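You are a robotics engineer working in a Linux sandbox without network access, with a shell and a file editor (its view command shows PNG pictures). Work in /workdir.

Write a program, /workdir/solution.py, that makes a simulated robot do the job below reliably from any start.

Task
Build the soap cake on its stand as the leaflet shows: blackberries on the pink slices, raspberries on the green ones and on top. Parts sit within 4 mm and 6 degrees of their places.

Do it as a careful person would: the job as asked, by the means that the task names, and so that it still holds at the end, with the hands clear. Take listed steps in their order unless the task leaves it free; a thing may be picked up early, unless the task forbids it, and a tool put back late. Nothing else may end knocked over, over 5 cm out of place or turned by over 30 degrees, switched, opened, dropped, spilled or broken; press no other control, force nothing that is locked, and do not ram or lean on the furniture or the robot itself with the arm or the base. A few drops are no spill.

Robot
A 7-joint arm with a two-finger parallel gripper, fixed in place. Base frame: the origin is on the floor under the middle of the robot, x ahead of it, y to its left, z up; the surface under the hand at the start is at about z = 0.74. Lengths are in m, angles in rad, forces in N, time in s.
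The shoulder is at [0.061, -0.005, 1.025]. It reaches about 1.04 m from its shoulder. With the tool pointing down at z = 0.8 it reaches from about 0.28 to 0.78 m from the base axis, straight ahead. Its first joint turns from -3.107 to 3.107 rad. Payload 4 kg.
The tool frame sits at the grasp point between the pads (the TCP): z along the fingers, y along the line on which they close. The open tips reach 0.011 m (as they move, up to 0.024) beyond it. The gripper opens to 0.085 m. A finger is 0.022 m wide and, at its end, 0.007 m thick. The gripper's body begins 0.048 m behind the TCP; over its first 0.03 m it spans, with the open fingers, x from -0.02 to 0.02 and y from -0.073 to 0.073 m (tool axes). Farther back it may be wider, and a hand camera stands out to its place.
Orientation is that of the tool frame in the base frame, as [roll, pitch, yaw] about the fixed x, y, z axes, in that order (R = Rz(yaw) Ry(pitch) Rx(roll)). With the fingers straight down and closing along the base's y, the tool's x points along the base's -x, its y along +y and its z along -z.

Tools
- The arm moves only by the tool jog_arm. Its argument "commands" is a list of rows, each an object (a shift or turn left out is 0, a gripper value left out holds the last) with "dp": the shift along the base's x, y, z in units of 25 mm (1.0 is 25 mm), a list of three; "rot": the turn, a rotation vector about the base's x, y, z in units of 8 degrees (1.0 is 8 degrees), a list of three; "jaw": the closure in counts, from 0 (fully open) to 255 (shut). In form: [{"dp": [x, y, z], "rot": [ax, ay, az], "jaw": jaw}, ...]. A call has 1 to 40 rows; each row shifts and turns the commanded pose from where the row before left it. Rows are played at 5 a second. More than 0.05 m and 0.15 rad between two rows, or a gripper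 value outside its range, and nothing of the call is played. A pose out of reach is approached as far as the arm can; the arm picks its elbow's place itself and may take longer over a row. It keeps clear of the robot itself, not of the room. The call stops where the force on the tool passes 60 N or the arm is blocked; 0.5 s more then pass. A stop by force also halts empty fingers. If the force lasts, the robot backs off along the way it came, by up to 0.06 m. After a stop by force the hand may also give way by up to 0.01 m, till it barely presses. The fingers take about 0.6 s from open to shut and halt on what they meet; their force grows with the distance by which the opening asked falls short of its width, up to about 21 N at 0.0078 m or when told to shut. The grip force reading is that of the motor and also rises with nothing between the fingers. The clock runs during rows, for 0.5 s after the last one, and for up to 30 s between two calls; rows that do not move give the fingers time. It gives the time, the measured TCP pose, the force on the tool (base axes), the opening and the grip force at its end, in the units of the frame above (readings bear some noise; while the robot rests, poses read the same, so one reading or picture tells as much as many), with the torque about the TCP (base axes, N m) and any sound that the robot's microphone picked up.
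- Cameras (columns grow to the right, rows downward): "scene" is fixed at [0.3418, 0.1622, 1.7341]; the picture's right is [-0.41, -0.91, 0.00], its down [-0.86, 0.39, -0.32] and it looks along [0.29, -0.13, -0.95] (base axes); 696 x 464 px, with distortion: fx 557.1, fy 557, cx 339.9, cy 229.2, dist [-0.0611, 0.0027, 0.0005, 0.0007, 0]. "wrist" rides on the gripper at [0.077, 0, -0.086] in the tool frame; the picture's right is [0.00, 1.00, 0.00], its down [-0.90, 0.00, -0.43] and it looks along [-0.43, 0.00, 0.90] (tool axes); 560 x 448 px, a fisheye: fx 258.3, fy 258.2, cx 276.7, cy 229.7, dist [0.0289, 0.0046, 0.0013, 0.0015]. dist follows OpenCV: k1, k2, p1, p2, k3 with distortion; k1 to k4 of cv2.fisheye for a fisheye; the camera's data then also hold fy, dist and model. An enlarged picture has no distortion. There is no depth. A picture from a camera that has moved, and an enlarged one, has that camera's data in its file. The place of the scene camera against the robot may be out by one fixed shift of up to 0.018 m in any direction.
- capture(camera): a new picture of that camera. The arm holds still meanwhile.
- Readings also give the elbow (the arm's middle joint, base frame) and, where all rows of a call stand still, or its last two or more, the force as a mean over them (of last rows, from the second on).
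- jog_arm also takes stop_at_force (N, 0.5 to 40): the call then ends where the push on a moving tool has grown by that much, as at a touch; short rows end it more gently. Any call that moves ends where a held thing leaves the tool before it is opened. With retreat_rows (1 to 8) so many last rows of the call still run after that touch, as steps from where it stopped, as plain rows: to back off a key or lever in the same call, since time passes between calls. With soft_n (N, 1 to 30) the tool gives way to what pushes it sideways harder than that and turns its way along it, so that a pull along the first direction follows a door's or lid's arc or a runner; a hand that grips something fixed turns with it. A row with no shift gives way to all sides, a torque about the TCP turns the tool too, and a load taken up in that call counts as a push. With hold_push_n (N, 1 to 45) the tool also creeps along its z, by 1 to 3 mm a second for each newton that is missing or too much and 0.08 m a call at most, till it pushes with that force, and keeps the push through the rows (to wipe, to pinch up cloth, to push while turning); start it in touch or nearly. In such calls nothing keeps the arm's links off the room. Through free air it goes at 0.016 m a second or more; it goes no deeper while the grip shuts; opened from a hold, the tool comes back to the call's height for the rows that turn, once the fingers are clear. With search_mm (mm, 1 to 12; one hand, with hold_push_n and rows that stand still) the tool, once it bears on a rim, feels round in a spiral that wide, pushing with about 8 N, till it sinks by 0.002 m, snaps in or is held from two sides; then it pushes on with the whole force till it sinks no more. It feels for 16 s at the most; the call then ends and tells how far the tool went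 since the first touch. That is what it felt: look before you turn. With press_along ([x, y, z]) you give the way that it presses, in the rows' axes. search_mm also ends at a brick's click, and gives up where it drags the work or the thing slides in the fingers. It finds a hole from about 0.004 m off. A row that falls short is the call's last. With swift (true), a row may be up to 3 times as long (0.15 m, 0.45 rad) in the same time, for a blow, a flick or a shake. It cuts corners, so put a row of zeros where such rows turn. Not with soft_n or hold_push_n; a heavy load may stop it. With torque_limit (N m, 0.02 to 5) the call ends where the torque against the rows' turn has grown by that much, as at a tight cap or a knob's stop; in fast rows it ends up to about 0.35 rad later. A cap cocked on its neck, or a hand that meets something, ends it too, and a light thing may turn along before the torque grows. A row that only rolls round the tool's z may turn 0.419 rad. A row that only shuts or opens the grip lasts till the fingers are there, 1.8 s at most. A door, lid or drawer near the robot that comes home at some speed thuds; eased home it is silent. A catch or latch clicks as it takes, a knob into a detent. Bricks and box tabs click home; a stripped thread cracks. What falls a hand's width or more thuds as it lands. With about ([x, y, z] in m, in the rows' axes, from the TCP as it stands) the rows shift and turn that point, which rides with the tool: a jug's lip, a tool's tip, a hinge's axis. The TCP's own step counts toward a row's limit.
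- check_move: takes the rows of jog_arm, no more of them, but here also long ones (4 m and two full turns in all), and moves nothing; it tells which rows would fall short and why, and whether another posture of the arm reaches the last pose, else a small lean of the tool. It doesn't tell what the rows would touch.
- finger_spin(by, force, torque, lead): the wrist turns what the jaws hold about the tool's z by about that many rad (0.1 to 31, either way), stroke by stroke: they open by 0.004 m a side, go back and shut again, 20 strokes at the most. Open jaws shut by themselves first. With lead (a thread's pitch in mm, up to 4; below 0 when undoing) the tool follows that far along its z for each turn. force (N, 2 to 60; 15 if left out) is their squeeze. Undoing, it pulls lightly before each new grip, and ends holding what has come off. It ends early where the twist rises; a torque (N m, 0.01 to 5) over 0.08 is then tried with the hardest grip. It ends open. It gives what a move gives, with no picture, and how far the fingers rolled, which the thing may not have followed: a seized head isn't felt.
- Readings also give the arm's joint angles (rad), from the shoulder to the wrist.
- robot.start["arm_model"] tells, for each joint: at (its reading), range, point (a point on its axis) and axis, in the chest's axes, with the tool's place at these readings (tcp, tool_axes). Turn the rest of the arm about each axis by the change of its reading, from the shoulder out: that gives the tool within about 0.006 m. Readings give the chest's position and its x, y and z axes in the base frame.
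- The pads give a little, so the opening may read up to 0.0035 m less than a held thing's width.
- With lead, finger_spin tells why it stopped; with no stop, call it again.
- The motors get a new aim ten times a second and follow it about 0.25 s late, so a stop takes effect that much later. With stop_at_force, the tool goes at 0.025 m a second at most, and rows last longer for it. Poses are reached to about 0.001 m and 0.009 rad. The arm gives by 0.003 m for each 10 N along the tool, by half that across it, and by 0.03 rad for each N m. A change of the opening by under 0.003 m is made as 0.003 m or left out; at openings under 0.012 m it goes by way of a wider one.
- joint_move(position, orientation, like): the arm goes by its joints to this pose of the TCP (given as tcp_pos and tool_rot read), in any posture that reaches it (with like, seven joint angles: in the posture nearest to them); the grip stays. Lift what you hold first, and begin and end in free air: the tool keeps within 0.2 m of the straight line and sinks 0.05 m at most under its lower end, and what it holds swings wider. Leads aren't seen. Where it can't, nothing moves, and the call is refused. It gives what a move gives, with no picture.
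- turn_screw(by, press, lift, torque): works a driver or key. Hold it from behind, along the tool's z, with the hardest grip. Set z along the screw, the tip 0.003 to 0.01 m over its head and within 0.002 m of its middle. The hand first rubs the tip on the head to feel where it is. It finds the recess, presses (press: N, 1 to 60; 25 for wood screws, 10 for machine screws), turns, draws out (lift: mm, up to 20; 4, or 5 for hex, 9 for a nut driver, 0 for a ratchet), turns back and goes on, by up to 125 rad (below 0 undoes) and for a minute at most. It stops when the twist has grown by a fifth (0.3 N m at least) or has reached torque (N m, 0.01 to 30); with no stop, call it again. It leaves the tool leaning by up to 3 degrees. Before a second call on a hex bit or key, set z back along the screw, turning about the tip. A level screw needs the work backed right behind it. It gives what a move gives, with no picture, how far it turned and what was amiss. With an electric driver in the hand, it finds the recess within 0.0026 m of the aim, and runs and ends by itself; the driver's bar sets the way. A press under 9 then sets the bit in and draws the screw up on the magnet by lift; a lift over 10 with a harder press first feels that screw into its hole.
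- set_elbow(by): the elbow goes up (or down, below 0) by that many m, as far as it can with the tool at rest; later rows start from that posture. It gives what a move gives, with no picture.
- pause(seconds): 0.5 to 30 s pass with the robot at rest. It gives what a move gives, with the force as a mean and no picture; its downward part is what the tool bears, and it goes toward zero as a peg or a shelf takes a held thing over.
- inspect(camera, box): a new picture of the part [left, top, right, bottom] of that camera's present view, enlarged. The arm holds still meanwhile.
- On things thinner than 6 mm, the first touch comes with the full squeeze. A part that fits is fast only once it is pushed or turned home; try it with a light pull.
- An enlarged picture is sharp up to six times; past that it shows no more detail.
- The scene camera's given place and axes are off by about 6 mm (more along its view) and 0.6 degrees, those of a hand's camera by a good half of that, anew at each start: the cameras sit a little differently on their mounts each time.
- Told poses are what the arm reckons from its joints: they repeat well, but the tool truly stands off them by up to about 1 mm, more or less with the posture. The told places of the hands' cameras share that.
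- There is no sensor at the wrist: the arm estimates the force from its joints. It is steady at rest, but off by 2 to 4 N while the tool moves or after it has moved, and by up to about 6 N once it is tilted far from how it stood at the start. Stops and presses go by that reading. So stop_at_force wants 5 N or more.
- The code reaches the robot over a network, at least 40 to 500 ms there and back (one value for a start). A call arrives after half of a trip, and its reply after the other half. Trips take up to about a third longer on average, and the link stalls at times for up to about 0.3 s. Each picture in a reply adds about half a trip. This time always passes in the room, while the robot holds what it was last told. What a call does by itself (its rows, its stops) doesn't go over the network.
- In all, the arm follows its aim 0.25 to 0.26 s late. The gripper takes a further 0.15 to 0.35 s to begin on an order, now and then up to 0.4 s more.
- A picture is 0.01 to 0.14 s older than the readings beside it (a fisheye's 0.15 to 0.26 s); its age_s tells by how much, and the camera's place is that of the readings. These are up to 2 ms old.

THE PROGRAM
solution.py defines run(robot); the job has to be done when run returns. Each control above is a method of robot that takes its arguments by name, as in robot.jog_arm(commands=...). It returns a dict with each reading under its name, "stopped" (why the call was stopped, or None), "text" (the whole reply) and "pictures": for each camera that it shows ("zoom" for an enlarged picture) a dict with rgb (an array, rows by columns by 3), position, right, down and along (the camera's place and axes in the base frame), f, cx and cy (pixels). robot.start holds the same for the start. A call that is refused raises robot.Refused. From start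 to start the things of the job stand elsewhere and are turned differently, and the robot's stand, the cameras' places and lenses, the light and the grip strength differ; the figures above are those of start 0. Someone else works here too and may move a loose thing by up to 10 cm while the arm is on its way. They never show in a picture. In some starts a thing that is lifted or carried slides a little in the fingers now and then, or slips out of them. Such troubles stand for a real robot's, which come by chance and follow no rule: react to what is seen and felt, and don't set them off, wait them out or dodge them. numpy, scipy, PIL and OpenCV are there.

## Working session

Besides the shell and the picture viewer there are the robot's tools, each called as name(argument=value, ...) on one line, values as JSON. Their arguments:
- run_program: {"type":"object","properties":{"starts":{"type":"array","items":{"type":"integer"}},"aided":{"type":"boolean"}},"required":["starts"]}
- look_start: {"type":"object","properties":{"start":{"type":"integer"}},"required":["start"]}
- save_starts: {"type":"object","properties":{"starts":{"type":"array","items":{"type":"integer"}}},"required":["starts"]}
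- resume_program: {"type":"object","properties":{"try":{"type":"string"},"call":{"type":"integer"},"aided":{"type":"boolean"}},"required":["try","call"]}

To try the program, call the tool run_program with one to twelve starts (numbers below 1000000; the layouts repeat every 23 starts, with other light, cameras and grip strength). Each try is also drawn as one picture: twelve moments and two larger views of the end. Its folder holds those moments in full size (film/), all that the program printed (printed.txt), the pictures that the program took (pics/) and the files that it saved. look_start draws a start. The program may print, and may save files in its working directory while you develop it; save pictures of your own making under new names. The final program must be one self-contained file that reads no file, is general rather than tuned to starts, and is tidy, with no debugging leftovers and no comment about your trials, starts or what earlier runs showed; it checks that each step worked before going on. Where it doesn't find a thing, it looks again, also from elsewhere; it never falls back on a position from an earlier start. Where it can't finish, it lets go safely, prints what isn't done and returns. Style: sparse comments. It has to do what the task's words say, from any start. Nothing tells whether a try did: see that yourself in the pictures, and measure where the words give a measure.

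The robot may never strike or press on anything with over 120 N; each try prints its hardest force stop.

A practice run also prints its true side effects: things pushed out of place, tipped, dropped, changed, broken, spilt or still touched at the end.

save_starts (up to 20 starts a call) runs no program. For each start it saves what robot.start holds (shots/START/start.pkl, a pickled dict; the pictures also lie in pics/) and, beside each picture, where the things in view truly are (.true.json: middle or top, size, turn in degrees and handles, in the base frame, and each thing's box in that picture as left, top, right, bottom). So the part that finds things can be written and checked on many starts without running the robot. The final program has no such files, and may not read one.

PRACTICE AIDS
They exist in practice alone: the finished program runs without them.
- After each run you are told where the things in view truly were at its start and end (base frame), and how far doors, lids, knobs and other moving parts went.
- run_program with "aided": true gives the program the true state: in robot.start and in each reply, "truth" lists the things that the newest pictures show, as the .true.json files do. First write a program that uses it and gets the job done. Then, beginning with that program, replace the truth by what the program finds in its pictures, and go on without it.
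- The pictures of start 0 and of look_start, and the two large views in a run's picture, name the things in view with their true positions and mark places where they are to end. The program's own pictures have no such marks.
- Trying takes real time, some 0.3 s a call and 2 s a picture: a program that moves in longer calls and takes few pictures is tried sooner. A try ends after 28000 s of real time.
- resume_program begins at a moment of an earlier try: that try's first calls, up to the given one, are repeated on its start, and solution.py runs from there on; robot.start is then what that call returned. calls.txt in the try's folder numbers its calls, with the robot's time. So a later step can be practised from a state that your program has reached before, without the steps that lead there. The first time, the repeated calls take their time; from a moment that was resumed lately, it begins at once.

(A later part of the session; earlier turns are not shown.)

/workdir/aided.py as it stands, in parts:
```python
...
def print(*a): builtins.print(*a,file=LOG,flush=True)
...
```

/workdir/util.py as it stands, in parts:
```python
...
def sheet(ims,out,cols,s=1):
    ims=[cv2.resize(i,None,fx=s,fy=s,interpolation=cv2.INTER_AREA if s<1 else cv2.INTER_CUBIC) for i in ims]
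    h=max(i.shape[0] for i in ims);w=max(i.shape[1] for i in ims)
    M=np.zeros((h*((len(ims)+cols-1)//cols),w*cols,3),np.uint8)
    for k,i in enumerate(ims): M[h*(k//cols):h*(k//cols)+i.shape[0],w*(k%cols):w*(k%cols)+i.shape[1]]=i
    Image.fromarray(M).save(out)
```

```bash
cd /workdir && ls -la && cat geo.py && cat base.py && cat util.py && cat mont.py
```

```text
total 76
drwxr-xr-x  7 agent agent 4096 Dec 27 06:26 .
drwxr-xr-x 22 root  root  4096 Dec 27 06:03 ..
-rw-r--r--  1 agent agent 5814 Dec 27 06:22 aided.py
-rw-r--r--  1 agent agent 1041 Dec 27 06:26 ana.py
-rw-r--r--  1 agent agent 2497 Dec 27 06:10 base.py
-rw-r--r--  1 agent agent 1418 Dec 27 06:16 fit2.py
-rw-r--r--  1 agent agent 3444 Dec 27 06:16 fit3.py
-rw-r--r--  1 agent agent 2272 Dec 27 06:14 fit_slice.py
-rw-r--r--  1 agent agent 1815 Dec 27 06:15 fit_stand.py
-rw-r--r--  1 agent agent 2567 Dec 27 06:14 geo.py
-rw-r--r--  1 agent agent  525 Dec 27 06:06 mont.py
drwxr-xr-x  2 agent agent 4096 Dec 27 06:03 pics
drwxr-xr-x 16 agent agent 4096 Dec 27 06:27 runs
drwxr-xr-x 14 agent agent 4096 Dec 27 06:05 shots
-rw-r--r--  1 agent agent 3592 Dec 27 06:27 solution.py
drwxr-xr-x  3 agent agent 4096 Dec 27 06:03 start0
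drwxr-xr-x  2 agent agent 4096 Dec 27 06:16 tmp
-rw-r--r--  1 agent agent  451 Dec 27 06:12 util.py
import numpy as np, cv2, pickle
from scipy.spatial.transform import Rotation as Rot
from scipy.optimize import least_squares
from util import *
def cam(pic,c):
    M=np.array([pic['right'],pic['down'],pic['along']]); u,_,v=np.linalg.svd(M); M=u@v
    return pic['position']+c[:3]@M, Rot.from_rotvec(c[3:6]).as_matrix()@M
def proj(pic,c,P):
    C,M=cam(pic,c); q=(P-C)@M.T
    return q[:,:2]/q[:,2:]*pic['f']*(1+(c[6] if len(c)>6 else 0))+[pic['cx'],pic['cy']]
def feat(pic):
    if 'F' not in pic:
        l=np.log(cv2.GaussianBlur(pic['rgb'].astype(np.float32),(0,0),1.0)+12)
        pic['F']=np.dstack([l.mean(2),l[...,0]-l[...,1],l[...,2]-l[...,1]])
    return pic['F']
def search(pic,c,P,O,W,reach):
    uv=proj(pic,c,P); t=proj(pic,c,P+O[:,0]*1e-4)-uv; t/=np.linalg.norm(t,axis=1,keepdims=True)
    n=np.c_[t[:,1],-t[:,0]]; o=proj(pic,c,P+O[:,1]*1e-4)-uv; n*=np.sign((n*o).sum(1))[:,None]
    s=np.arange(-reach-1,reach+1.01,0.5)
    pr=0
    for k in (-2,0,2):
        g=(uv[:,None]+n[:,None]*s[None,:,None]+t[:,None]*k).astype(np.float32)
        pr=pr+cv2.remap(feat(pic),g[...,0],g[...,1],cv2.INTER_LINEAR,borderMode=cv2.BORDER_REPLICATE)/3
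    d=pr[:,2:]-pr[:,:-2]; s=s[1:-1]
    sc=(d*W[:,None]).sum(2)
    k=(sc*np.exp(-0.5*(s/reach)**2))[:,1:-1].argmax(1)+1; i=np.arange(len(k))
    a,b,e=sc[i,k-1],sc[i,k],sc[i,k+1]
    off=s[k]+0.5*np.clip((a-e)/(2*(a-2*b+e)-1e-9),-1,1)
    h,w=pic['rgb'].shape[:2]
    ok=(b>0.02)&(uv>3).all(1)&(uv<[w-3,h-3]).all(1)
    return uv+n*off[:,None],n,ok
def draw(pic,c,P,s=2,col=(255,255,0),im=None):
    if im is None: im=cv2.resize(pic['rgb'],None,fx=s,fy=s,interpolation=cv2.INTER_CUBIC)
    for u in proj(pic,c,P): cv2.circle(im,tuple(np.round(((u+.5)*s-.5)*16).astype(int)),16,col,-1,cv2.LINE_AA,4)
    return im
def rz(a): return Rot.from_euler('z',a).as_matrix()
def bundle(pics,x0,free,model,reaches,prior=None):
    x=np.array(x0,float); free=np.array(free)
    for reach in reaches:
        obs=[]
        for j,p in enumerate(pics):
            P,O,W,vis=model(x,cam(p,x[:7])[0],j)
            m,n,ok=search(p,x[:7],P,O,W,reach); obs.append((m,n,ok&vis))
        def res(y):
            z=x.copy(); z[free]=y
            r=[((proj(p,z[:7],model(z,None,j)[0])-m)*n).sum(1)[ok] for j,(p,(m,n,ok)) in enumerate(zip(pics,obs))]
            return np.concatenate(r+([prior(z)] if prior else []))
        r=least_squares(res,x[free],loss='cauchy',f_scale=max(1,reach/5),x_scale=1e-3,max_nfev=10)
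        x[free]=r.x
    print('n',len(r.fun),'median',np.median(abs(r.fun)),'inl',np.mean(abs(r.fun)<1.5))
    return x
import numpy as np, pickle, time, cv2
from scipy.spatial.transform import Rotation as Rot
def rpy(r): return Rot.from_euler('xyz', r).as_matrix()
def down(psi,tilt=0,az=0):
    R=Rot.from_euler('xyz',[np.pi,0,psi]).as_matrix()
    return Rot.from_rotvec(tilt*np.array([np.sin(az),-np.cos(az),0])).as_matrix()@R
def project(pic,P):
    q=(np.atleast_2d(P)-pic['position'])@np.array([pic['right'],pic['down'],pic['along']]).T
    return q[:,:2]/q[:,2:]*pic['f']+[pic['cx'],pic['cy']]
class A:
    def __init__(s,robot):
        s.r=robot; s.last=robot.start; s.log=[]
    @property
    def p(s): return np.array(s.last['tcp_pos'])
    @property
    def R(s): return rpy(s.last['tool_rot'])
    def show(s,tag=''):
        print(tag,s.last['tcp_pos'],s.last['tool_rot'],s.last['stopped'],'t',s.last['time_s'],s.last['joint angles'],s.last['force'],s.last['grip_width'],s.last['gripper_force'])
    def go(s,p,R=None,jaw=None,step=0.04,hold=1,**kw):
        R=s.R if R is None else R
        d=np.array(p)-s.p; w=Rot.from_matrix(R@s.R.T).as_rotvec()
        n=max(1,int(np.ceil(max(np.linalg.norm(d)/step,np.linalg.norm(w)/0.14))))
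        row={'dp':list(d/n/0.025),'rot':list(w/n/np.radians(8))}
        if jaw is not None: row['jaw']=jaw
        s.last=s.r.jog_arm(commands=[row]*n+[{}]*hold,**kw)
        print('go',np.round(p,4),'err',np.round((s.p-p)*1000,1),np.round(Rot.from_matrix(s.R@R.T).as_rotvec(),4),s.last['stopped'],'t',s.last['time_s'],s.last['joint angles'],s.last['force'],s.last['grip_width'])
        return s.last
    def rows(s,rows,**kw):
        s.last=s.r.jog_arm(commands=rows,**kw); s.show('rows')
    def home(s,p):
        az=np.arctan2(p[1],p[0]-0.06)
        s.last=s.r.joint_move(position=list(p),orientation=[np.pi,0,0],like=[az,0.6,0,1.4,0,1.1,-az]); s.show('home')
    def zoom(s,box,cam='wrist',tag=''):
        r=s.r.inspect(camera=cam,box=[int(b) for b in box])
        s.log.append(dict(tag=tag,tcp=s.last['tcp_pos'],rot=s.last['tool_rot'],w=s.last['grip_width'],box=box,pic=r['pictures']['zoom'],truth=r.get('truth')))
        return r
    def look(s,P,rad,tag=''):
        c=s.p+s.R@[0.077,0,-0.086]
        M=s.R@np.array([[0,1,0],[-.9035,0,-.4286],[-.4286,0,.9035]]).T
        q=(np.array(P)-c)@M; d=np.linalg.norm(q)
        th=np.arccos(q[2]/d); uv=q[:2]/max(1e-9,np.linalg.norm(q[:2]))*th*(1+0.029*th*th)*258.3+[276.7,229.7]
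        h=258.3*np.arctan(rad/d)
        return s.zoom([max(0,uv[0]-h),max(0,uv[1]-h),min(560,uv[0]+h),min(448,uv[1]+h)],tag=tag)
import numpy as np, cv2
from PIL import Image
def sheet(ims,out,cols,s=1):
    ims=[cv2.resize(i,None,fx=s,fy=s,interpolation=cv2.INTER_AREA if s<1 else cv2.INTER_CUBIC) for i in ims]
    h=max(i.shape[0] for i in ims);w=max(i.shape[1] for i in ims)
    M=np.zeros((h*((len(ims)+cols-1)//cols),w*cols,3),np.uint8)
    for k,i in enumerate(ims): M[h*(k//cols):h*(k//cols)+i.shape[0],w*(k%cols):w*(k%cols)+i.shape[1]]=i
    Image.fromarray(M).save(out)
import sys
from PIL import Image
def mont(files,out,cols=2,scale=1.0):
    ims=[Image.open(f).convert('RGB') for f in files]
    ims=[i.resize((int(i.width*scale),int(i.height*scale)),Image.LANCZOS) for i in ims]
    w=max(i.width for i in ims);h=max(i.height for i in ims)
    rows=(len(ims)+cols-1)//cols
    M=Image.new('RGB',(w*cols,h*rows))
    for k,i in enumerate(ims): M.paste(i,(w*(k%cols),h*(k//cols)))
    M.save(out)
if __name__=='__main__':
    mont(sys.argv[4:],sys.argv[1],int(sys.argv[2]),float(sys.argv[3]))
```

```bash
cd /workdir && cat fit_slice.py && cat fit_stand.py && cat fit3.py && cat aided.py
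```

```text
from geo import *
L=pickle.load(open('runs/004_start0/log.pkl','rb'))
pics=[l['pic'] for l in L if l['tag']=='slice']
# x: cam7, x,y,z0,yaw, rin(11), Rout(12), gap(13), H(14), s1,s2,sw (15,16,17), half(18), apex fixed
def outline(x):
    rin,R,g,ha=x[11],x[12],x[13],x[18]
    yi=rin*np.tan(ha)-g/np.cos(ha); ao=ha-np.arcsin(g/R)
    V=[(rin,yi),(rin,-yi)]+[(R*np.cos(a),R*np.sin(a)) for a in np.linspace(-ao,ao,9)]
    return np.array(V)-[0.054,0]
def model(x,C,j):
    V=outline(x); P=[];O=[];W=[];vis=[]
    R=rz(x[10]); T=np.array([x[7],x[8],x[9]])+x[19+3*j:22+3*j]; Z=np.array([0,0,1.])
    Cl=None if C is None else (C-T)@R
    for i in range(len(V)):
        a,b=V[i],V[(i+1)%len(V)]; t=np.r_[b-a,0]; ln=np.linalg.norm(t); t/=ln; n=np.cross(t,Z)
        N=10 if i==0 else 20 if i in (1,len(V)-1) else 3
        face=0 if C is None else (Cl-np.r_[a,0.025])@n/np.linalg.norm(Cl-np.r_[a,0.025])
        for u in (np.arange(N)+.5)/N:
            p=a+(b-a)*u
            for z,o,w,v in [(x[14],n,(-1,0,0) if face>0.1 else (0,1,0),abs(face)>0.1),(0,-Z,(0,1,0),face>0.2),(x[15]-x[17],-Z,(0,-1,0),face>.3),(x[15]+x[17],Z,(0,-1,0),face>.3),(x[16]-x[17],-Z,(0,-1,0),face>.3),(x[16]+x[17],Z,(0,-1,0),face>.3)]:
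                if C is not None and z==x[14] and face<0:
                    q=np.r_[p,z]; q=q+(Cl-q)*0.007/(Cl[2]-z)
                    v=v and np.hypot(q[0]-0.003,q[1])>0.021
                P.append([*p,z]);O.append([t,o]);W.append(w);vis.append(v)
    return np.array(P)@R.T+T,np.array(O)@R.T,np.array(W,float),np.array(vis)
x=np.r_[np.zeros(7),0.532,0.219,0.744,-np.pi/2,0.028,0.080,0.001,0.046,0.015,0.031,0.0015,np.pi/8,np.zeros(24)]
if __name__=='__main__':
    prior=lambda z:np.r_[z[19:]/0.0002]
    x=bundle(pics,x,[0,1,2,3,4,5,7,8,10,14],model,[30,25,20,12,8])
    print(np.round(x[:19],4))
    x=bundle(pics,x,[0,1,2,3,4,5,7,8,9,10,11,12,13,14,15,16,17],model,[10,8,5,4])
    print(np.round(x[:19],4))
    x=bundle(pics,x,[0,1,2,3,4,5,7,8,9,10,11,12,13,14,15,16,17,18]+list(range(19,43)),model,[4,3],prior)
    print(np.round(x,4)); print(np.round(outline(x)*1000,2))
    np.save('tmp/xs.npy',x)
    ims=[]
    for j,p in enumerate(pics):
        P,O,W,vis=model(x,cam(p,x)[0],j); ims.append(draw(p,x[:7],P[vis],1))
    sheet(ims,'tmp/a.png',4,0.85)
from geo import *
np.set_printoptions(suppress=True,linewidth=150)
L=pickle.load(open('runs/004_start0/log.pkl','rb'))+pickle.load(open('runs/005_start0/log.pkl','rb'))
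pics=[l['pic'] for l in L if l['tag'] in('stand','rim')]
# x: cam7, x,y,yaw(9), circles (r,z): top-inner 10,11; top-outer 12,(11); chamfer 13,14; floor 15,16; side bottom 17,18
A=np.linspace(0,2*np.pi,90,endpoint=False); U=np.c_[np.cos(A),np.sin(A),0*A]; T=np.c_[-np.sin(A),np.cos(A),0*A]; Z=np.tile([0,0,1.],(90,1))
def model(x,C,j):
    c=np.array([x[7],x[8],0])+x[19+3*j:22+3*j]; P=[];O=[];W=[];vis=[]
    if C is not None:
        v=C-(c+U*0.09+[0,0,0.79]); s=(v*U).sum(1)/v[:,2]
    else: s=A*0
    for r,z,o,w,ok in [(x[10],x[11],U,(1,0,0),s<-0.25),(x[12],x[11],U,(0,1,0),s<-0.9),(x[12],x[11],U,(-1,0,0),s>-0.2),(x[15],x[16],U,(-1,0,0),s<-0.25),(x[13],x[14],U,(0,1,0),(s>-0.45)&(s<0.0)),(x[17],x[18],U,(-1,0,0),s>0.4)]:
        P.append(c+U*r+Z*z);O.append(np.stack([T,o],1));W.append(np.tile(w,(90,1)));vis.append(ok)
    return np.concatenate(P),np.concatenate(O),np.concatenate(W).astype(float),np.concatenate(vis)
x=np.r_[0.0007,-0.0004,-0.0037,0.0018,0.0008,0,0,0.55,0.033,np.radians(-98),0.085,0.792,0.091,0.094,0.785,0.084,0.782,0.094,0.776,np.zeros(3*len(pics))]
if __name__=='__main__':
    prior=lambda z:np.r_[z[19:]/0.0001]
    x=bundle(pics,x,[7,8,10,12,13,15,17],model,[8,6,5,4]); print(np.round(x[:19],4))
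    x=bundle(pics,x,[7,8,10,11,12,13,14,15,16,17,18],model,[5,4,4,3]); print(np.round(x[:19],4))
    x=bundle(pics,x,[0,1,2,3,4,5,7,8,10,11,12,13,14,15,16,17,18]+list(range(19,len(x))),model,[4,3],prior); print(np.round(x,4))
    np.save('tmp/xst.npy',x)
    ims=[]
    for j,p in list(enumerate(pics))[-6:]:
        P,O,W,vis=model(x,cam(p,x)[0],j); ims.append(draw(p,x[:7],P[vis],1.2))
    sheet(ims,'tmp/a.png',3,1)
from geo import *
np.set_printoptions(suppress=True,linewidth=150)
L=pickle.load(open('runs/004_start0/log.pkl','rb'))+pickle.load(open('runs/005_start0/log.pkl','rb'))
c=np.load('tmp/xst.npy')[:7]
A=np.linspace(0,2*np.pi,60,endpoint=False); U=np.c_[np.cos(A),np.sin(A),0*A]; T=np.c_[-np.sin(A),np.cos(A),0*A]; Z=np.tile([0,0,1.],(60,1))
ims=[]
for tag,x0,w,sel,wt in [('core',[0.709,0.024,0.027,0.074,0.74],(-.3,1,0),[0,1,2,3,4],(1,0,0)),('tier',[0.728,-0.058,0.017,0.028,0.74],(0,-1,0),[1,3,4],(0,-1,0))]:
    ps=[l['pic'] for l in L if l['tag']==tag]; ps=[ps[k] for k in sel]
    def model(x,C,j):
        C=cam(ps[j],c)[0]
        o=np.array([x[7],x[8],x[11]]); r,h=x[9],x[10]
        v=C-o; d=np.hypot(*v[:2]); a0=np.arctan2(v[1],v[0]); da=np.arccos(r/d)
        face=np.cos(A-a0)>np.cos(da)+0.05
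        P=[o+U*r,o+U*r+Z*h];O=[np.stack([T,-Z],1),np.stack([T,Z],1)];W=[np.tile(w,(60,1)),np.tile(wt,(60,1))];vis=[face,face]
        for s in (-1,1):
            u=np.array([np.cos(a0+s*da),np.sin(a0+s*da),0])
            P.append(o+u*r+Z[:20]*np.linspace(0.05,0.9,20)[:,None]*h);O.append(np.stack([Z[:20],np.tile(u,(20,1))],1));W.append(np.tile(w,(20,1)));vis.append(np.ones(20,bool))
        return np.concatenate(P),np.concatenate(O),np.concatenate(W).astype(float),np.concatenate(vis)
    x=np.r_[c,x0]
    x=bundle(ps,x,[7,8],model,[30,20,15]);x=bundle(ps,x,[7,8,9,10],model,[20,15,10,6,4]); print(tag,np.round(x[7:],4))
    x=bundle(ps,x,[7,8,9,10,11],model,[6,4]); print(tag,np.round(x[7:],4))
    for j,p in enumerate(ps):
        P,O,W,vis=model(x,None,j); im=draw(p,c,P[vis],1)
        for rr,hh in ([(0.019,0),(0.0235,0.007)] if tag=='core' else [(0.0115,0),(0.0145,0.007)]):
            im=draw(p,c,np.array([x[7],x[8],x[11]+x[10]+hh])+U*rr,1,(0,255,255),im)
        ims.append(im)
sheet(ims,'tmp/a.png',4,0.85)
# berries: sphere fit from masks
ims=[]
for name,ps,P0 in [('black',[l['pic'] for l in L if l['tag']=='berry'][0::2],[0.708,-0.147,0.754]),('rasp',[l['pic'] for l in L if l['tag']=='berry'][1::2],[0.719, -0.246, 0.754]),('top',[[l['pic'] for l in L if l['tag']=='top'][k] for k in (0,2)],[0.755,0.03,0.75])]:
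    rays=[]
    for p in ps:
        F=feat(p); m=(F[...,1]>0.3)&(F[...,2]>0.3) if name=='black' else F[...,1]>0.6
        m=cv2.morphologyEx(m.astype(np.uint8),cv2.MORPH_CLOSE,np.ones((5,5)))
        cs=cv2.findContours(m,cv2.RETR_EXTERNAL,cv2.CHAIN_APPROX_NONE)[0]
        cs=[k for k in cs if cv2.contourArea(k)>3000]
        if not cs: continue
        k=min(cs,key=lambda k:np.linalg.norm(k[:,0].mean(0)-proj(p,c,np.array([P0]))[0]))[:,0]
        if np.linalg.norm(k.mean(0)-proj(p,c,np.array([P0]))[0])>150: continue
        C,M=cam(p,c); d=np.c_[(k-[p['cx'],p['cy']])/p['f'],np.ones(len(k))]@M; d/=np.linalg.norm(d,axis=1,keepdims=True)
        rays.append((C,d,p))
    f=lambda y:np.concatenate([np.linalg.norm(np.cross(y[:3]-C,d),axis=1)-y[3] for C,d,p in rays])
    r=least_squares(f,np.r_[P0,0.0105],x_scale=1e-3); print(name,len(rays),np.round(r.x,4),r.fun.std())
    for C,d,p in rays:
        v=(r.x[:3]-C)/np.linalg.norm(r.x[:3]-C); e1=np.cross(v,[0,0,1]);e1/=np.linalg.norm(e1);e2=np.cross(v,e1)
        im=draw(p,c,r.x[:3]+r.x[3]*(U[:,:1]*e1+U[:,1:2]*e2),1); im=draw(p,c,np.r_[r.x[:2],0.74 if name=='top' else 0.744]+0.008*U,1,(0,255,255),im)
        u=proj(p,c,r.x[None,:3])[0].astype(int); ims.append(cv2.getRectSubPix(im,(300,300),(float(u[0]),float(u[1]))))
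sheet(ims,'tmp/b.png',5,1.2)
import numpy as np, pickle, time, cv2
from scipy.spatial.transform import Rotation as Rot
import builtins
LOG=open('log.txt','w')
def print(*a): builtins.print(*a,file=LOG,flush=True)
def wrap(a): return (a+np.pi)%(2*np.pi)-np.pi
def ori(psi,lean): return Rot.from_euler('ZYX',[psi,-lean,np.pi]).as_matrix()
def tip(w): return 0.011+np.sqrt(0.05715**2-(w/2-0.0051)**2)-0.0435
def jaw(w): return int(np.clip(round((0.0853-w)/0.000335),0,255))
class A:
    def __init__(s,robot):
        s.r=robot; s.last=robot.start
        p=np.array([0.55,0.03,1.0]); s.last=robot.joint_move(position=list(p),orientation=[np.pi,0,0],like=[0.06,0.6,0,1.4,0,1.1,0])
        s.c=np.r_[p,0,0]; s.T={}
    def go(s,p,psi=None,lean=None,step=0.03,hold=0,**kw):
        c=np.r_[p,s.c[3] if psi is None else psi,s.c[4] if lean is None else lean]
        n=max(1,int(np.ceil(max(np.linalg.norm((c-s.c)[:3])/step,np.linalg.norm((c-s.c)[3:])/0.13))))
        W=np.linspace(s.c,c,n+1); rows=[{'dp':list((b-a)[:3]/0.025),'rot':list(Rot.from_matrix(ori(*b[3:])@ori(*a[3:]).T).as_rotvec()/np.radians(8))} for a,b in zip(W,W[1:])]+[{}]*hold
        s.c=c
        for i in range(0,len(rows),40):
            s.last=s.r.jog_arm(commands=rows[i:i+40],**kw)
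            if s.last['stopped']:
                print('  STOP',s.last['stopped'],s.last['tcp_pos'],np.round(p,4),s.last['force'],s.last['text'][-300:].replace('\n',' | ')); s.c[:3]=s.last['tcp_pos']
                R=Rot.from_euler('xyz',s.last['tool_rot']).as_euler('ZYX'); s.c[3]=R[0]; s.c[4]=-R[1]
                return False
        return True
    def grip(s,w): s.last=s.r.jog_arm(commands=[{'jaw':jaw(w) if w else 255},{}]); return s.last['grip_width']
    def see(s,cam='wrist'):
        return s.r.capture(camera=cam)['truth']
    def near(s,name,p,T=None):
        T=[t for t in (T or s.last['truth']) if t['name']==name]
        return min(T,key=lambda t:np.linalg.norm(np.array(t['centre'])-p)) if T else None
    def inhand(s,name,tag):
        t=s.near(name,np.array(s.last['tcp_pos']))
        if t: print('  ',tag,'t',s.last['time_s'],'off',np.round((np.array(t['centre'])-s.last['tcp_pos'])*1000,1),'yaw',round(np.degrees(wrap(np.radians(t['yaw'])-s.c[3]))),'tilt',t['tilt'],'w',s.last['grip_width'],s.last['gripper_force'],s.last['force'],[l for l in s.last['text'].split('\n') if 'sound' in l or 'heard' in l])
def run(robot):
    a=A(robot)
    T=a.see()
    for t in robot.start['truth']:
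        if not any(np.linalg.norm(np.array(t['centre'])-u['centre'])<0.01 for u in T): T.append(t)
    st=[t for t in T if t['name']=='cake stand'][0]
    S=np.array(st['centre']); th0=wrap(4*np.radians(st['yaw']))/4
    for name,k0 in [('pink cake slice',0),('green cake slice',1),('soap blackberry',0),('big soap raspberry',1)]:
        free=[th0+np.pi/4*k for k in range(k0,8,2)]
        for t in [t for t in T if t['name']==name][:4]:
            sl='slice' in name; p=np.array(t['centre']); p0=p.copy()
            for it in range(4):
                az=np.arctan2(p[1],p[0]-0.06); r=np.hypot(p[1],p[0]-0.06)
                if sl:
                    th=np.radians(t['yaw']); psi=wrap(2*(th+np.pi/2))/2; lean=0
                else: psi=az; lean=max(0.,np.arcsin((r-0.69)/0.31))
                a.go([*a.c[:2],0.91]); a.go([*p[:2],0.91],psi,lean); a.grip(0.07 if sl else 0.04)
                w=0.052 if sl else 0.021; Rz=ori(psi,lean)[:,2]
                g=np.r_[p[:2],t['foot_top_z'][0]+(0.025 if sl else 0.004+0.011*np.sin(lean)*0.5)]-Rz*tip(w)
                for d in (0.09,0.06,0.04,0.02,0):
                    a.go(g-Rz*d,step=0.01,stop_at_force=8)
                    t=a.near(name,p,a.see() if d==0.09 else None); q=np.array(t['centre'])
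                    if np.linalg.norm(q-p)>0.002: break
                else: break
                print('MOVED',name,'d',d,p,[(u['centre'],u['yaw']) for u in a.see() if u['name']==name],a.last['time_s'])
                t=[u for u in a.see()+a.see('scene') if u['name']==name and u['centre'][2]<0.79 and min(np.linalg.norm(np.array(u['centre'])-v['centre']) for v in T)>0.002][0]; p=np.array(t['centre'])
            print(name,p,'lean',round(lean,2),'q',a.last['joint angles'])
            a.inhand(name,'pre'); a.grip(0); a.inhand(name,'gripped')
            a.go(g+[0,0,0.02]); a.inhand(name,'up2')
            a.go([*g[:2],0.905]); a.inhand(name,'up')
            st2=a.near('cake stand',S)
            if st2 and np.linalg.norm(S-st2['centre'])>0.002: print('STAND MOVED',S,st2); S=np.array(st2['centre'])
            if sl:
                tt=min(free,key=lambda f:abs(wrap(psi+f-th))); psi2=wrap(psi+tt-th); z=0.786-t['foot_top_z'][0]+g[2]+0.0005
            else: tt=free[0]; psi2=0; z=0.833-t['foot_top_z'][0]+g[2]+0.003
            free.remove(tt)
            d=S[:2]+(0.056 if sl else 0.0572)*np.array([np.cos(tt),np.sin(tt)])-ori(psi2,lean)[:2,2]*tip(w)
            a.go([*(d+g[:2])/2,0.905],(psi+psi2)/2); a.inhand(name,'mid')
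            a.go([*d,0.905],psi2); a.see(); a.inhand(name,'over')
            if a.last['grip_width']<0.01:
                print('LOST',[(u['centre'],u['yaw'],u['tilt']) for u in a.see('scene')+a.see() if u['name']==name]); continue
            u=a.near(name,np.array(a.last['tcp_pos'])); e=S[:2]+(0.056 if sl else 0.0572)*np.array([np.cos(tt),np.sin(tt)])-u['centre'][:2]; d=d+e
            z=(0.786 if sl else 0.836)+a.last['tcp_pos'][2]-u['foot_top_z'][0]; a.go([*d,0.905])
            a.go([*d,z+0.01],step=0.005,stop_at_force=8) and a.go([*d,z],step=0.002,stop_at_force=6); a.inhand(name,'down')
            a.grip(w+0.008); a.inhand(name,'open')
            a.go([*d,0.91]); a.inhand(name,'away')
            if abs(a.last['joint angles'][2])>0.7: a.last=robot.set_elbow(by=0.2); print('elbow',a.last['joint angles'],a.last['tcp_pos'],a.c)
    a.go([*a.c[:2],1.0]); a.see()
```

View /workdir/start0/pics/000_scene.png

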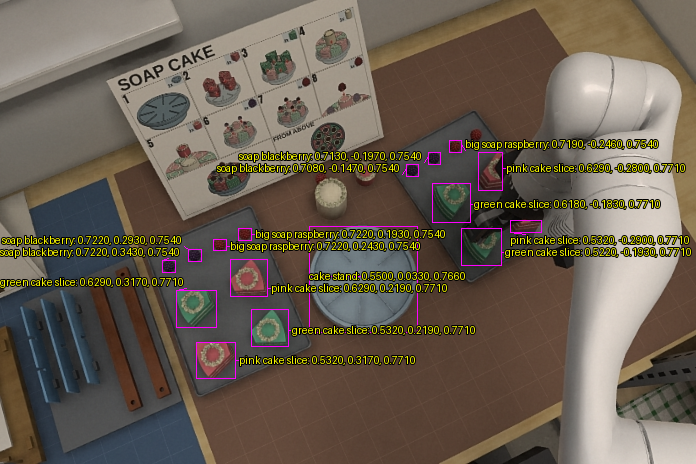

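View /workdir/start0/pics/000_wrist.png

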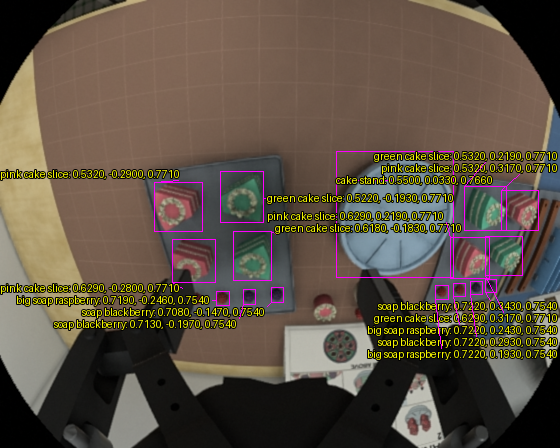

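```bash
cd /workdir && ls shots/0 shots/0/pics; python3 - <<'E'
import pickle, numpy as np
from util import *
ims=[];w=[]
for s in range(12):
    d=pickle.load(open(f'shots/{s}/start.pkl','rb'))
    ims.append(d['pictures']['scene']['rgb']); w.append(d['pictures']['wrist']['rgb'])
    if s==0:
        print(d.keys()); print({k:v for k,v in d['pictures']['wrist'].items() if k!='rgb'}); print(d['arm_model'])
    print(s,d['tcp_pos'],d['tool_rot'],d['joint angles'],d['chest position'],np.round(d['pictures']['scene']['position'],2))
sheet(ims,'tmp/a.png',3,0.85)
L=pickle.load(open('runs/004_start0/log.pkl','rb'))+pickle.load(open('runs/005_start0/log.pkl','rb'))
print([(l['tag']) for l in L])
sheet([l['pic']['rgb'] for l in L],'tmp/b.png',8,0.4)
E
```

```text
shots/0:
pics
start.pkl

shots/0/pics:
000_scene.json
000_scene.png
000_scene.true.json
000_wrist.json
000_wrist.png
000_wrist.true.json
dict_keys(['stopped', 'text', 'time_s', 'tcp_pos', 'tool_rot', 'force', 'wrist_torque', 'grip_width', 'gripper_force', 'joint angles', 'elbow', 'chest position', 'chest axes', 'pictures', 'arm_model'])
{'position': array([ 0.4129, -0.1478,  1.1034]), 'right': array([-0.0012,  1.    , -0.0016]), 'down': array([0.9035, 0.0018, 0.4286]), 'along': array([ 4.286e-01, -9.000e-04, -9.035e-01]), 'f': 258.3, 'cx': 276.7, 'cy': 229.7, 'fy': 258.2, 'dist': array([0.0289, 0.0046, 0.0013, 0.0015]), 'model': 'fisheye', 'age_s': 0.21}
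{'at': [0.16476, 0.42569, 0.7491, 1.51023, -0.29461, 1.32139, -2.52793], 'range': [[-3.05433, 3.05433], [-2.19911, 2.19911], [-3.05433, 3.05433], [0.03491, 2.53073], [-3.05433, 3.05433], [-2.04204, 2.04204], [-3.05433, 3.05433]], 'point': [[0.06, 0.0, -0.1284], [0.0609, -0.0053, 0.0], [0.1476, 0.0027, 0.1916], [0.2365, 0.0222, 0.3814], [0.4048, -0.0887, 0.3282], [0.4889, -0.1476, 0.3021], [0.4891, -0.1475, 0.1346]], 'axis': [[0.0, 0.0, 1.0], [-0.164, 0.9865, 0.0], [-0.4074, -0.0677, -0.9108], [0.4917, 0.8241, -0.2812], [-0.7928, 0.5573, 0.2467], [0.5751, 0.8181, 0.0002], [-0.0001, -0.0001, 1.0]], 'slides': [False, False, False, False, False, False, False], 'tcp': [0.4891, -0.1474, -0.0074], 'tool_axes': [[-1.0, -0.0009, -0.0001], [-0.0009, 1.0, 0.0001], [0.0001, 0.0001, -1.0]]}
0 [0.4893, -0.1473, 1.0172] [3.142, 0.0, -3.14] [0.164, 0.426, 0.749, 1.51, -0.295, 1.321, -2.527] [-0.0, -0.0001, 1.0248] [0.34 0.16 1.73]
1 [0.3424, -0.3072, 1.0459] [-3.14, 0.0, -3.14] [-0.826, 0.269, 0.007, 1.543, -0.002, 1.328, -2.307] [-0.0, 0.0, 1.0247] [0.39 0.09 1.76]
2 [0.4857, 0.182, 1.0232] [3.141, 0.0, 3.141] [-0.042, 0.478, -0.705, 1.428, 0.311, 1.347, 2.466] [0.0001, -0.0001, 1.0249] [ 0.41 -0.12  1.73]
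3 [0.4681, -0.2761, 1.0496] [-3.141, 0.0, -3.14] [-0.288, 0.468, 0.517, 1.283, -0.227, 1.449, -2.354] [-0.0, -0.0001, 1.0249] [0.35 0.11 1.79]
4 [0.5085, -0.1349, 1.0561] [3.142, 0.002, -3.14] [0.187, 0.44, 0.768, 1.365, -0.302, 1.454, -2.574] [-0.0, 0.0, 1.0248] [0.19 0.67 1.35]
5 [0.3937, -0.2378, 1.1079] [-3.142, 0.0, -3.14] [-0.321, 0.232, 0.401, 1.407, -0.091, 1.52, -2.424] [-0.0001, 0.0001, 1.0248] [0.38 0.11 1.76]
6 [0.4161, 0.053, 1.0756] [-3.142, 0.0, 3.142] [-0.85, 0.48, -1.508, 1.606, 0.48, 1.511, 2.461] [-0.0001, -0.0001, 1.0247] [0.33 0.04 1.72]
7 [0.4807, 0.2532, 1.0083] [-3.141, 0.0, 3.142] [0.265, 0.506, -0.449, 1.365, 0.218, 1.321, 2.421] [0.0, -0.0002, 1.0248] [ 0.33 -0.11  1.75]
8 [0.4085, 0.3019, 1.044] [3.14, 0.0, 3.141] [0.653, 0.375, -0.084, 1.4, 0.028, 1.367, 2.405] [0.0, 0.0, 1.0248] [ 0.32 -0.06  1.73]
9 [0.3577, -0.3269, 1.0428] [-3.14, 0.0, 3.141] [-0.84, 0.328, -0.005, 1.47, 0.002, 1.342, -2.309] [-0.0001, -0.0002, 1.0249] [ 0.35 -0.05  1.74]
10 [0.4361, -0.3241, 1.0484] [-3.142, 0.002, -3.141] [-0.541, 0.457, 0.286, 1.267, -0.127, 1.433, -2.325] [-0.0, -0.0, 1.0249] [ 0.29 -0.01  1.74]
11 [0.3531, 0.2941, 1.0649] [-3.142, 0.0, -3.14] [0.738, 0.258, -0.059, 1.497, 0.016, 1.388, 2.344] [0.0003, -0.0, 1.0247] [0.34 0.11 1.73]
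['stand', 'stand', 'stand', 'stand', 'stand', 'stand', 'stand', 'stand', 'stand', 'stand', 'stand', 'fing', 'fing', 'fing', 'fing', 'fing', 'fing', 'fing', 'fing', 'fing', 'fing', 'fing', 'slice', 'slice', 'slice', 'slice', 'slice', 'slice', 'slice', 'slice', 'rim', 'rim', 'rim', 'rim', 'core', 'tier', 'top', 'core', 'tier', 'top', 'core', 'tier', 'top', 'core', 'tier', 'top', 'core', 'tier', 'top', 'berry', 'berry', 'berry', 'berry', 'berry', 'berry', 'berry', 'berry']
```

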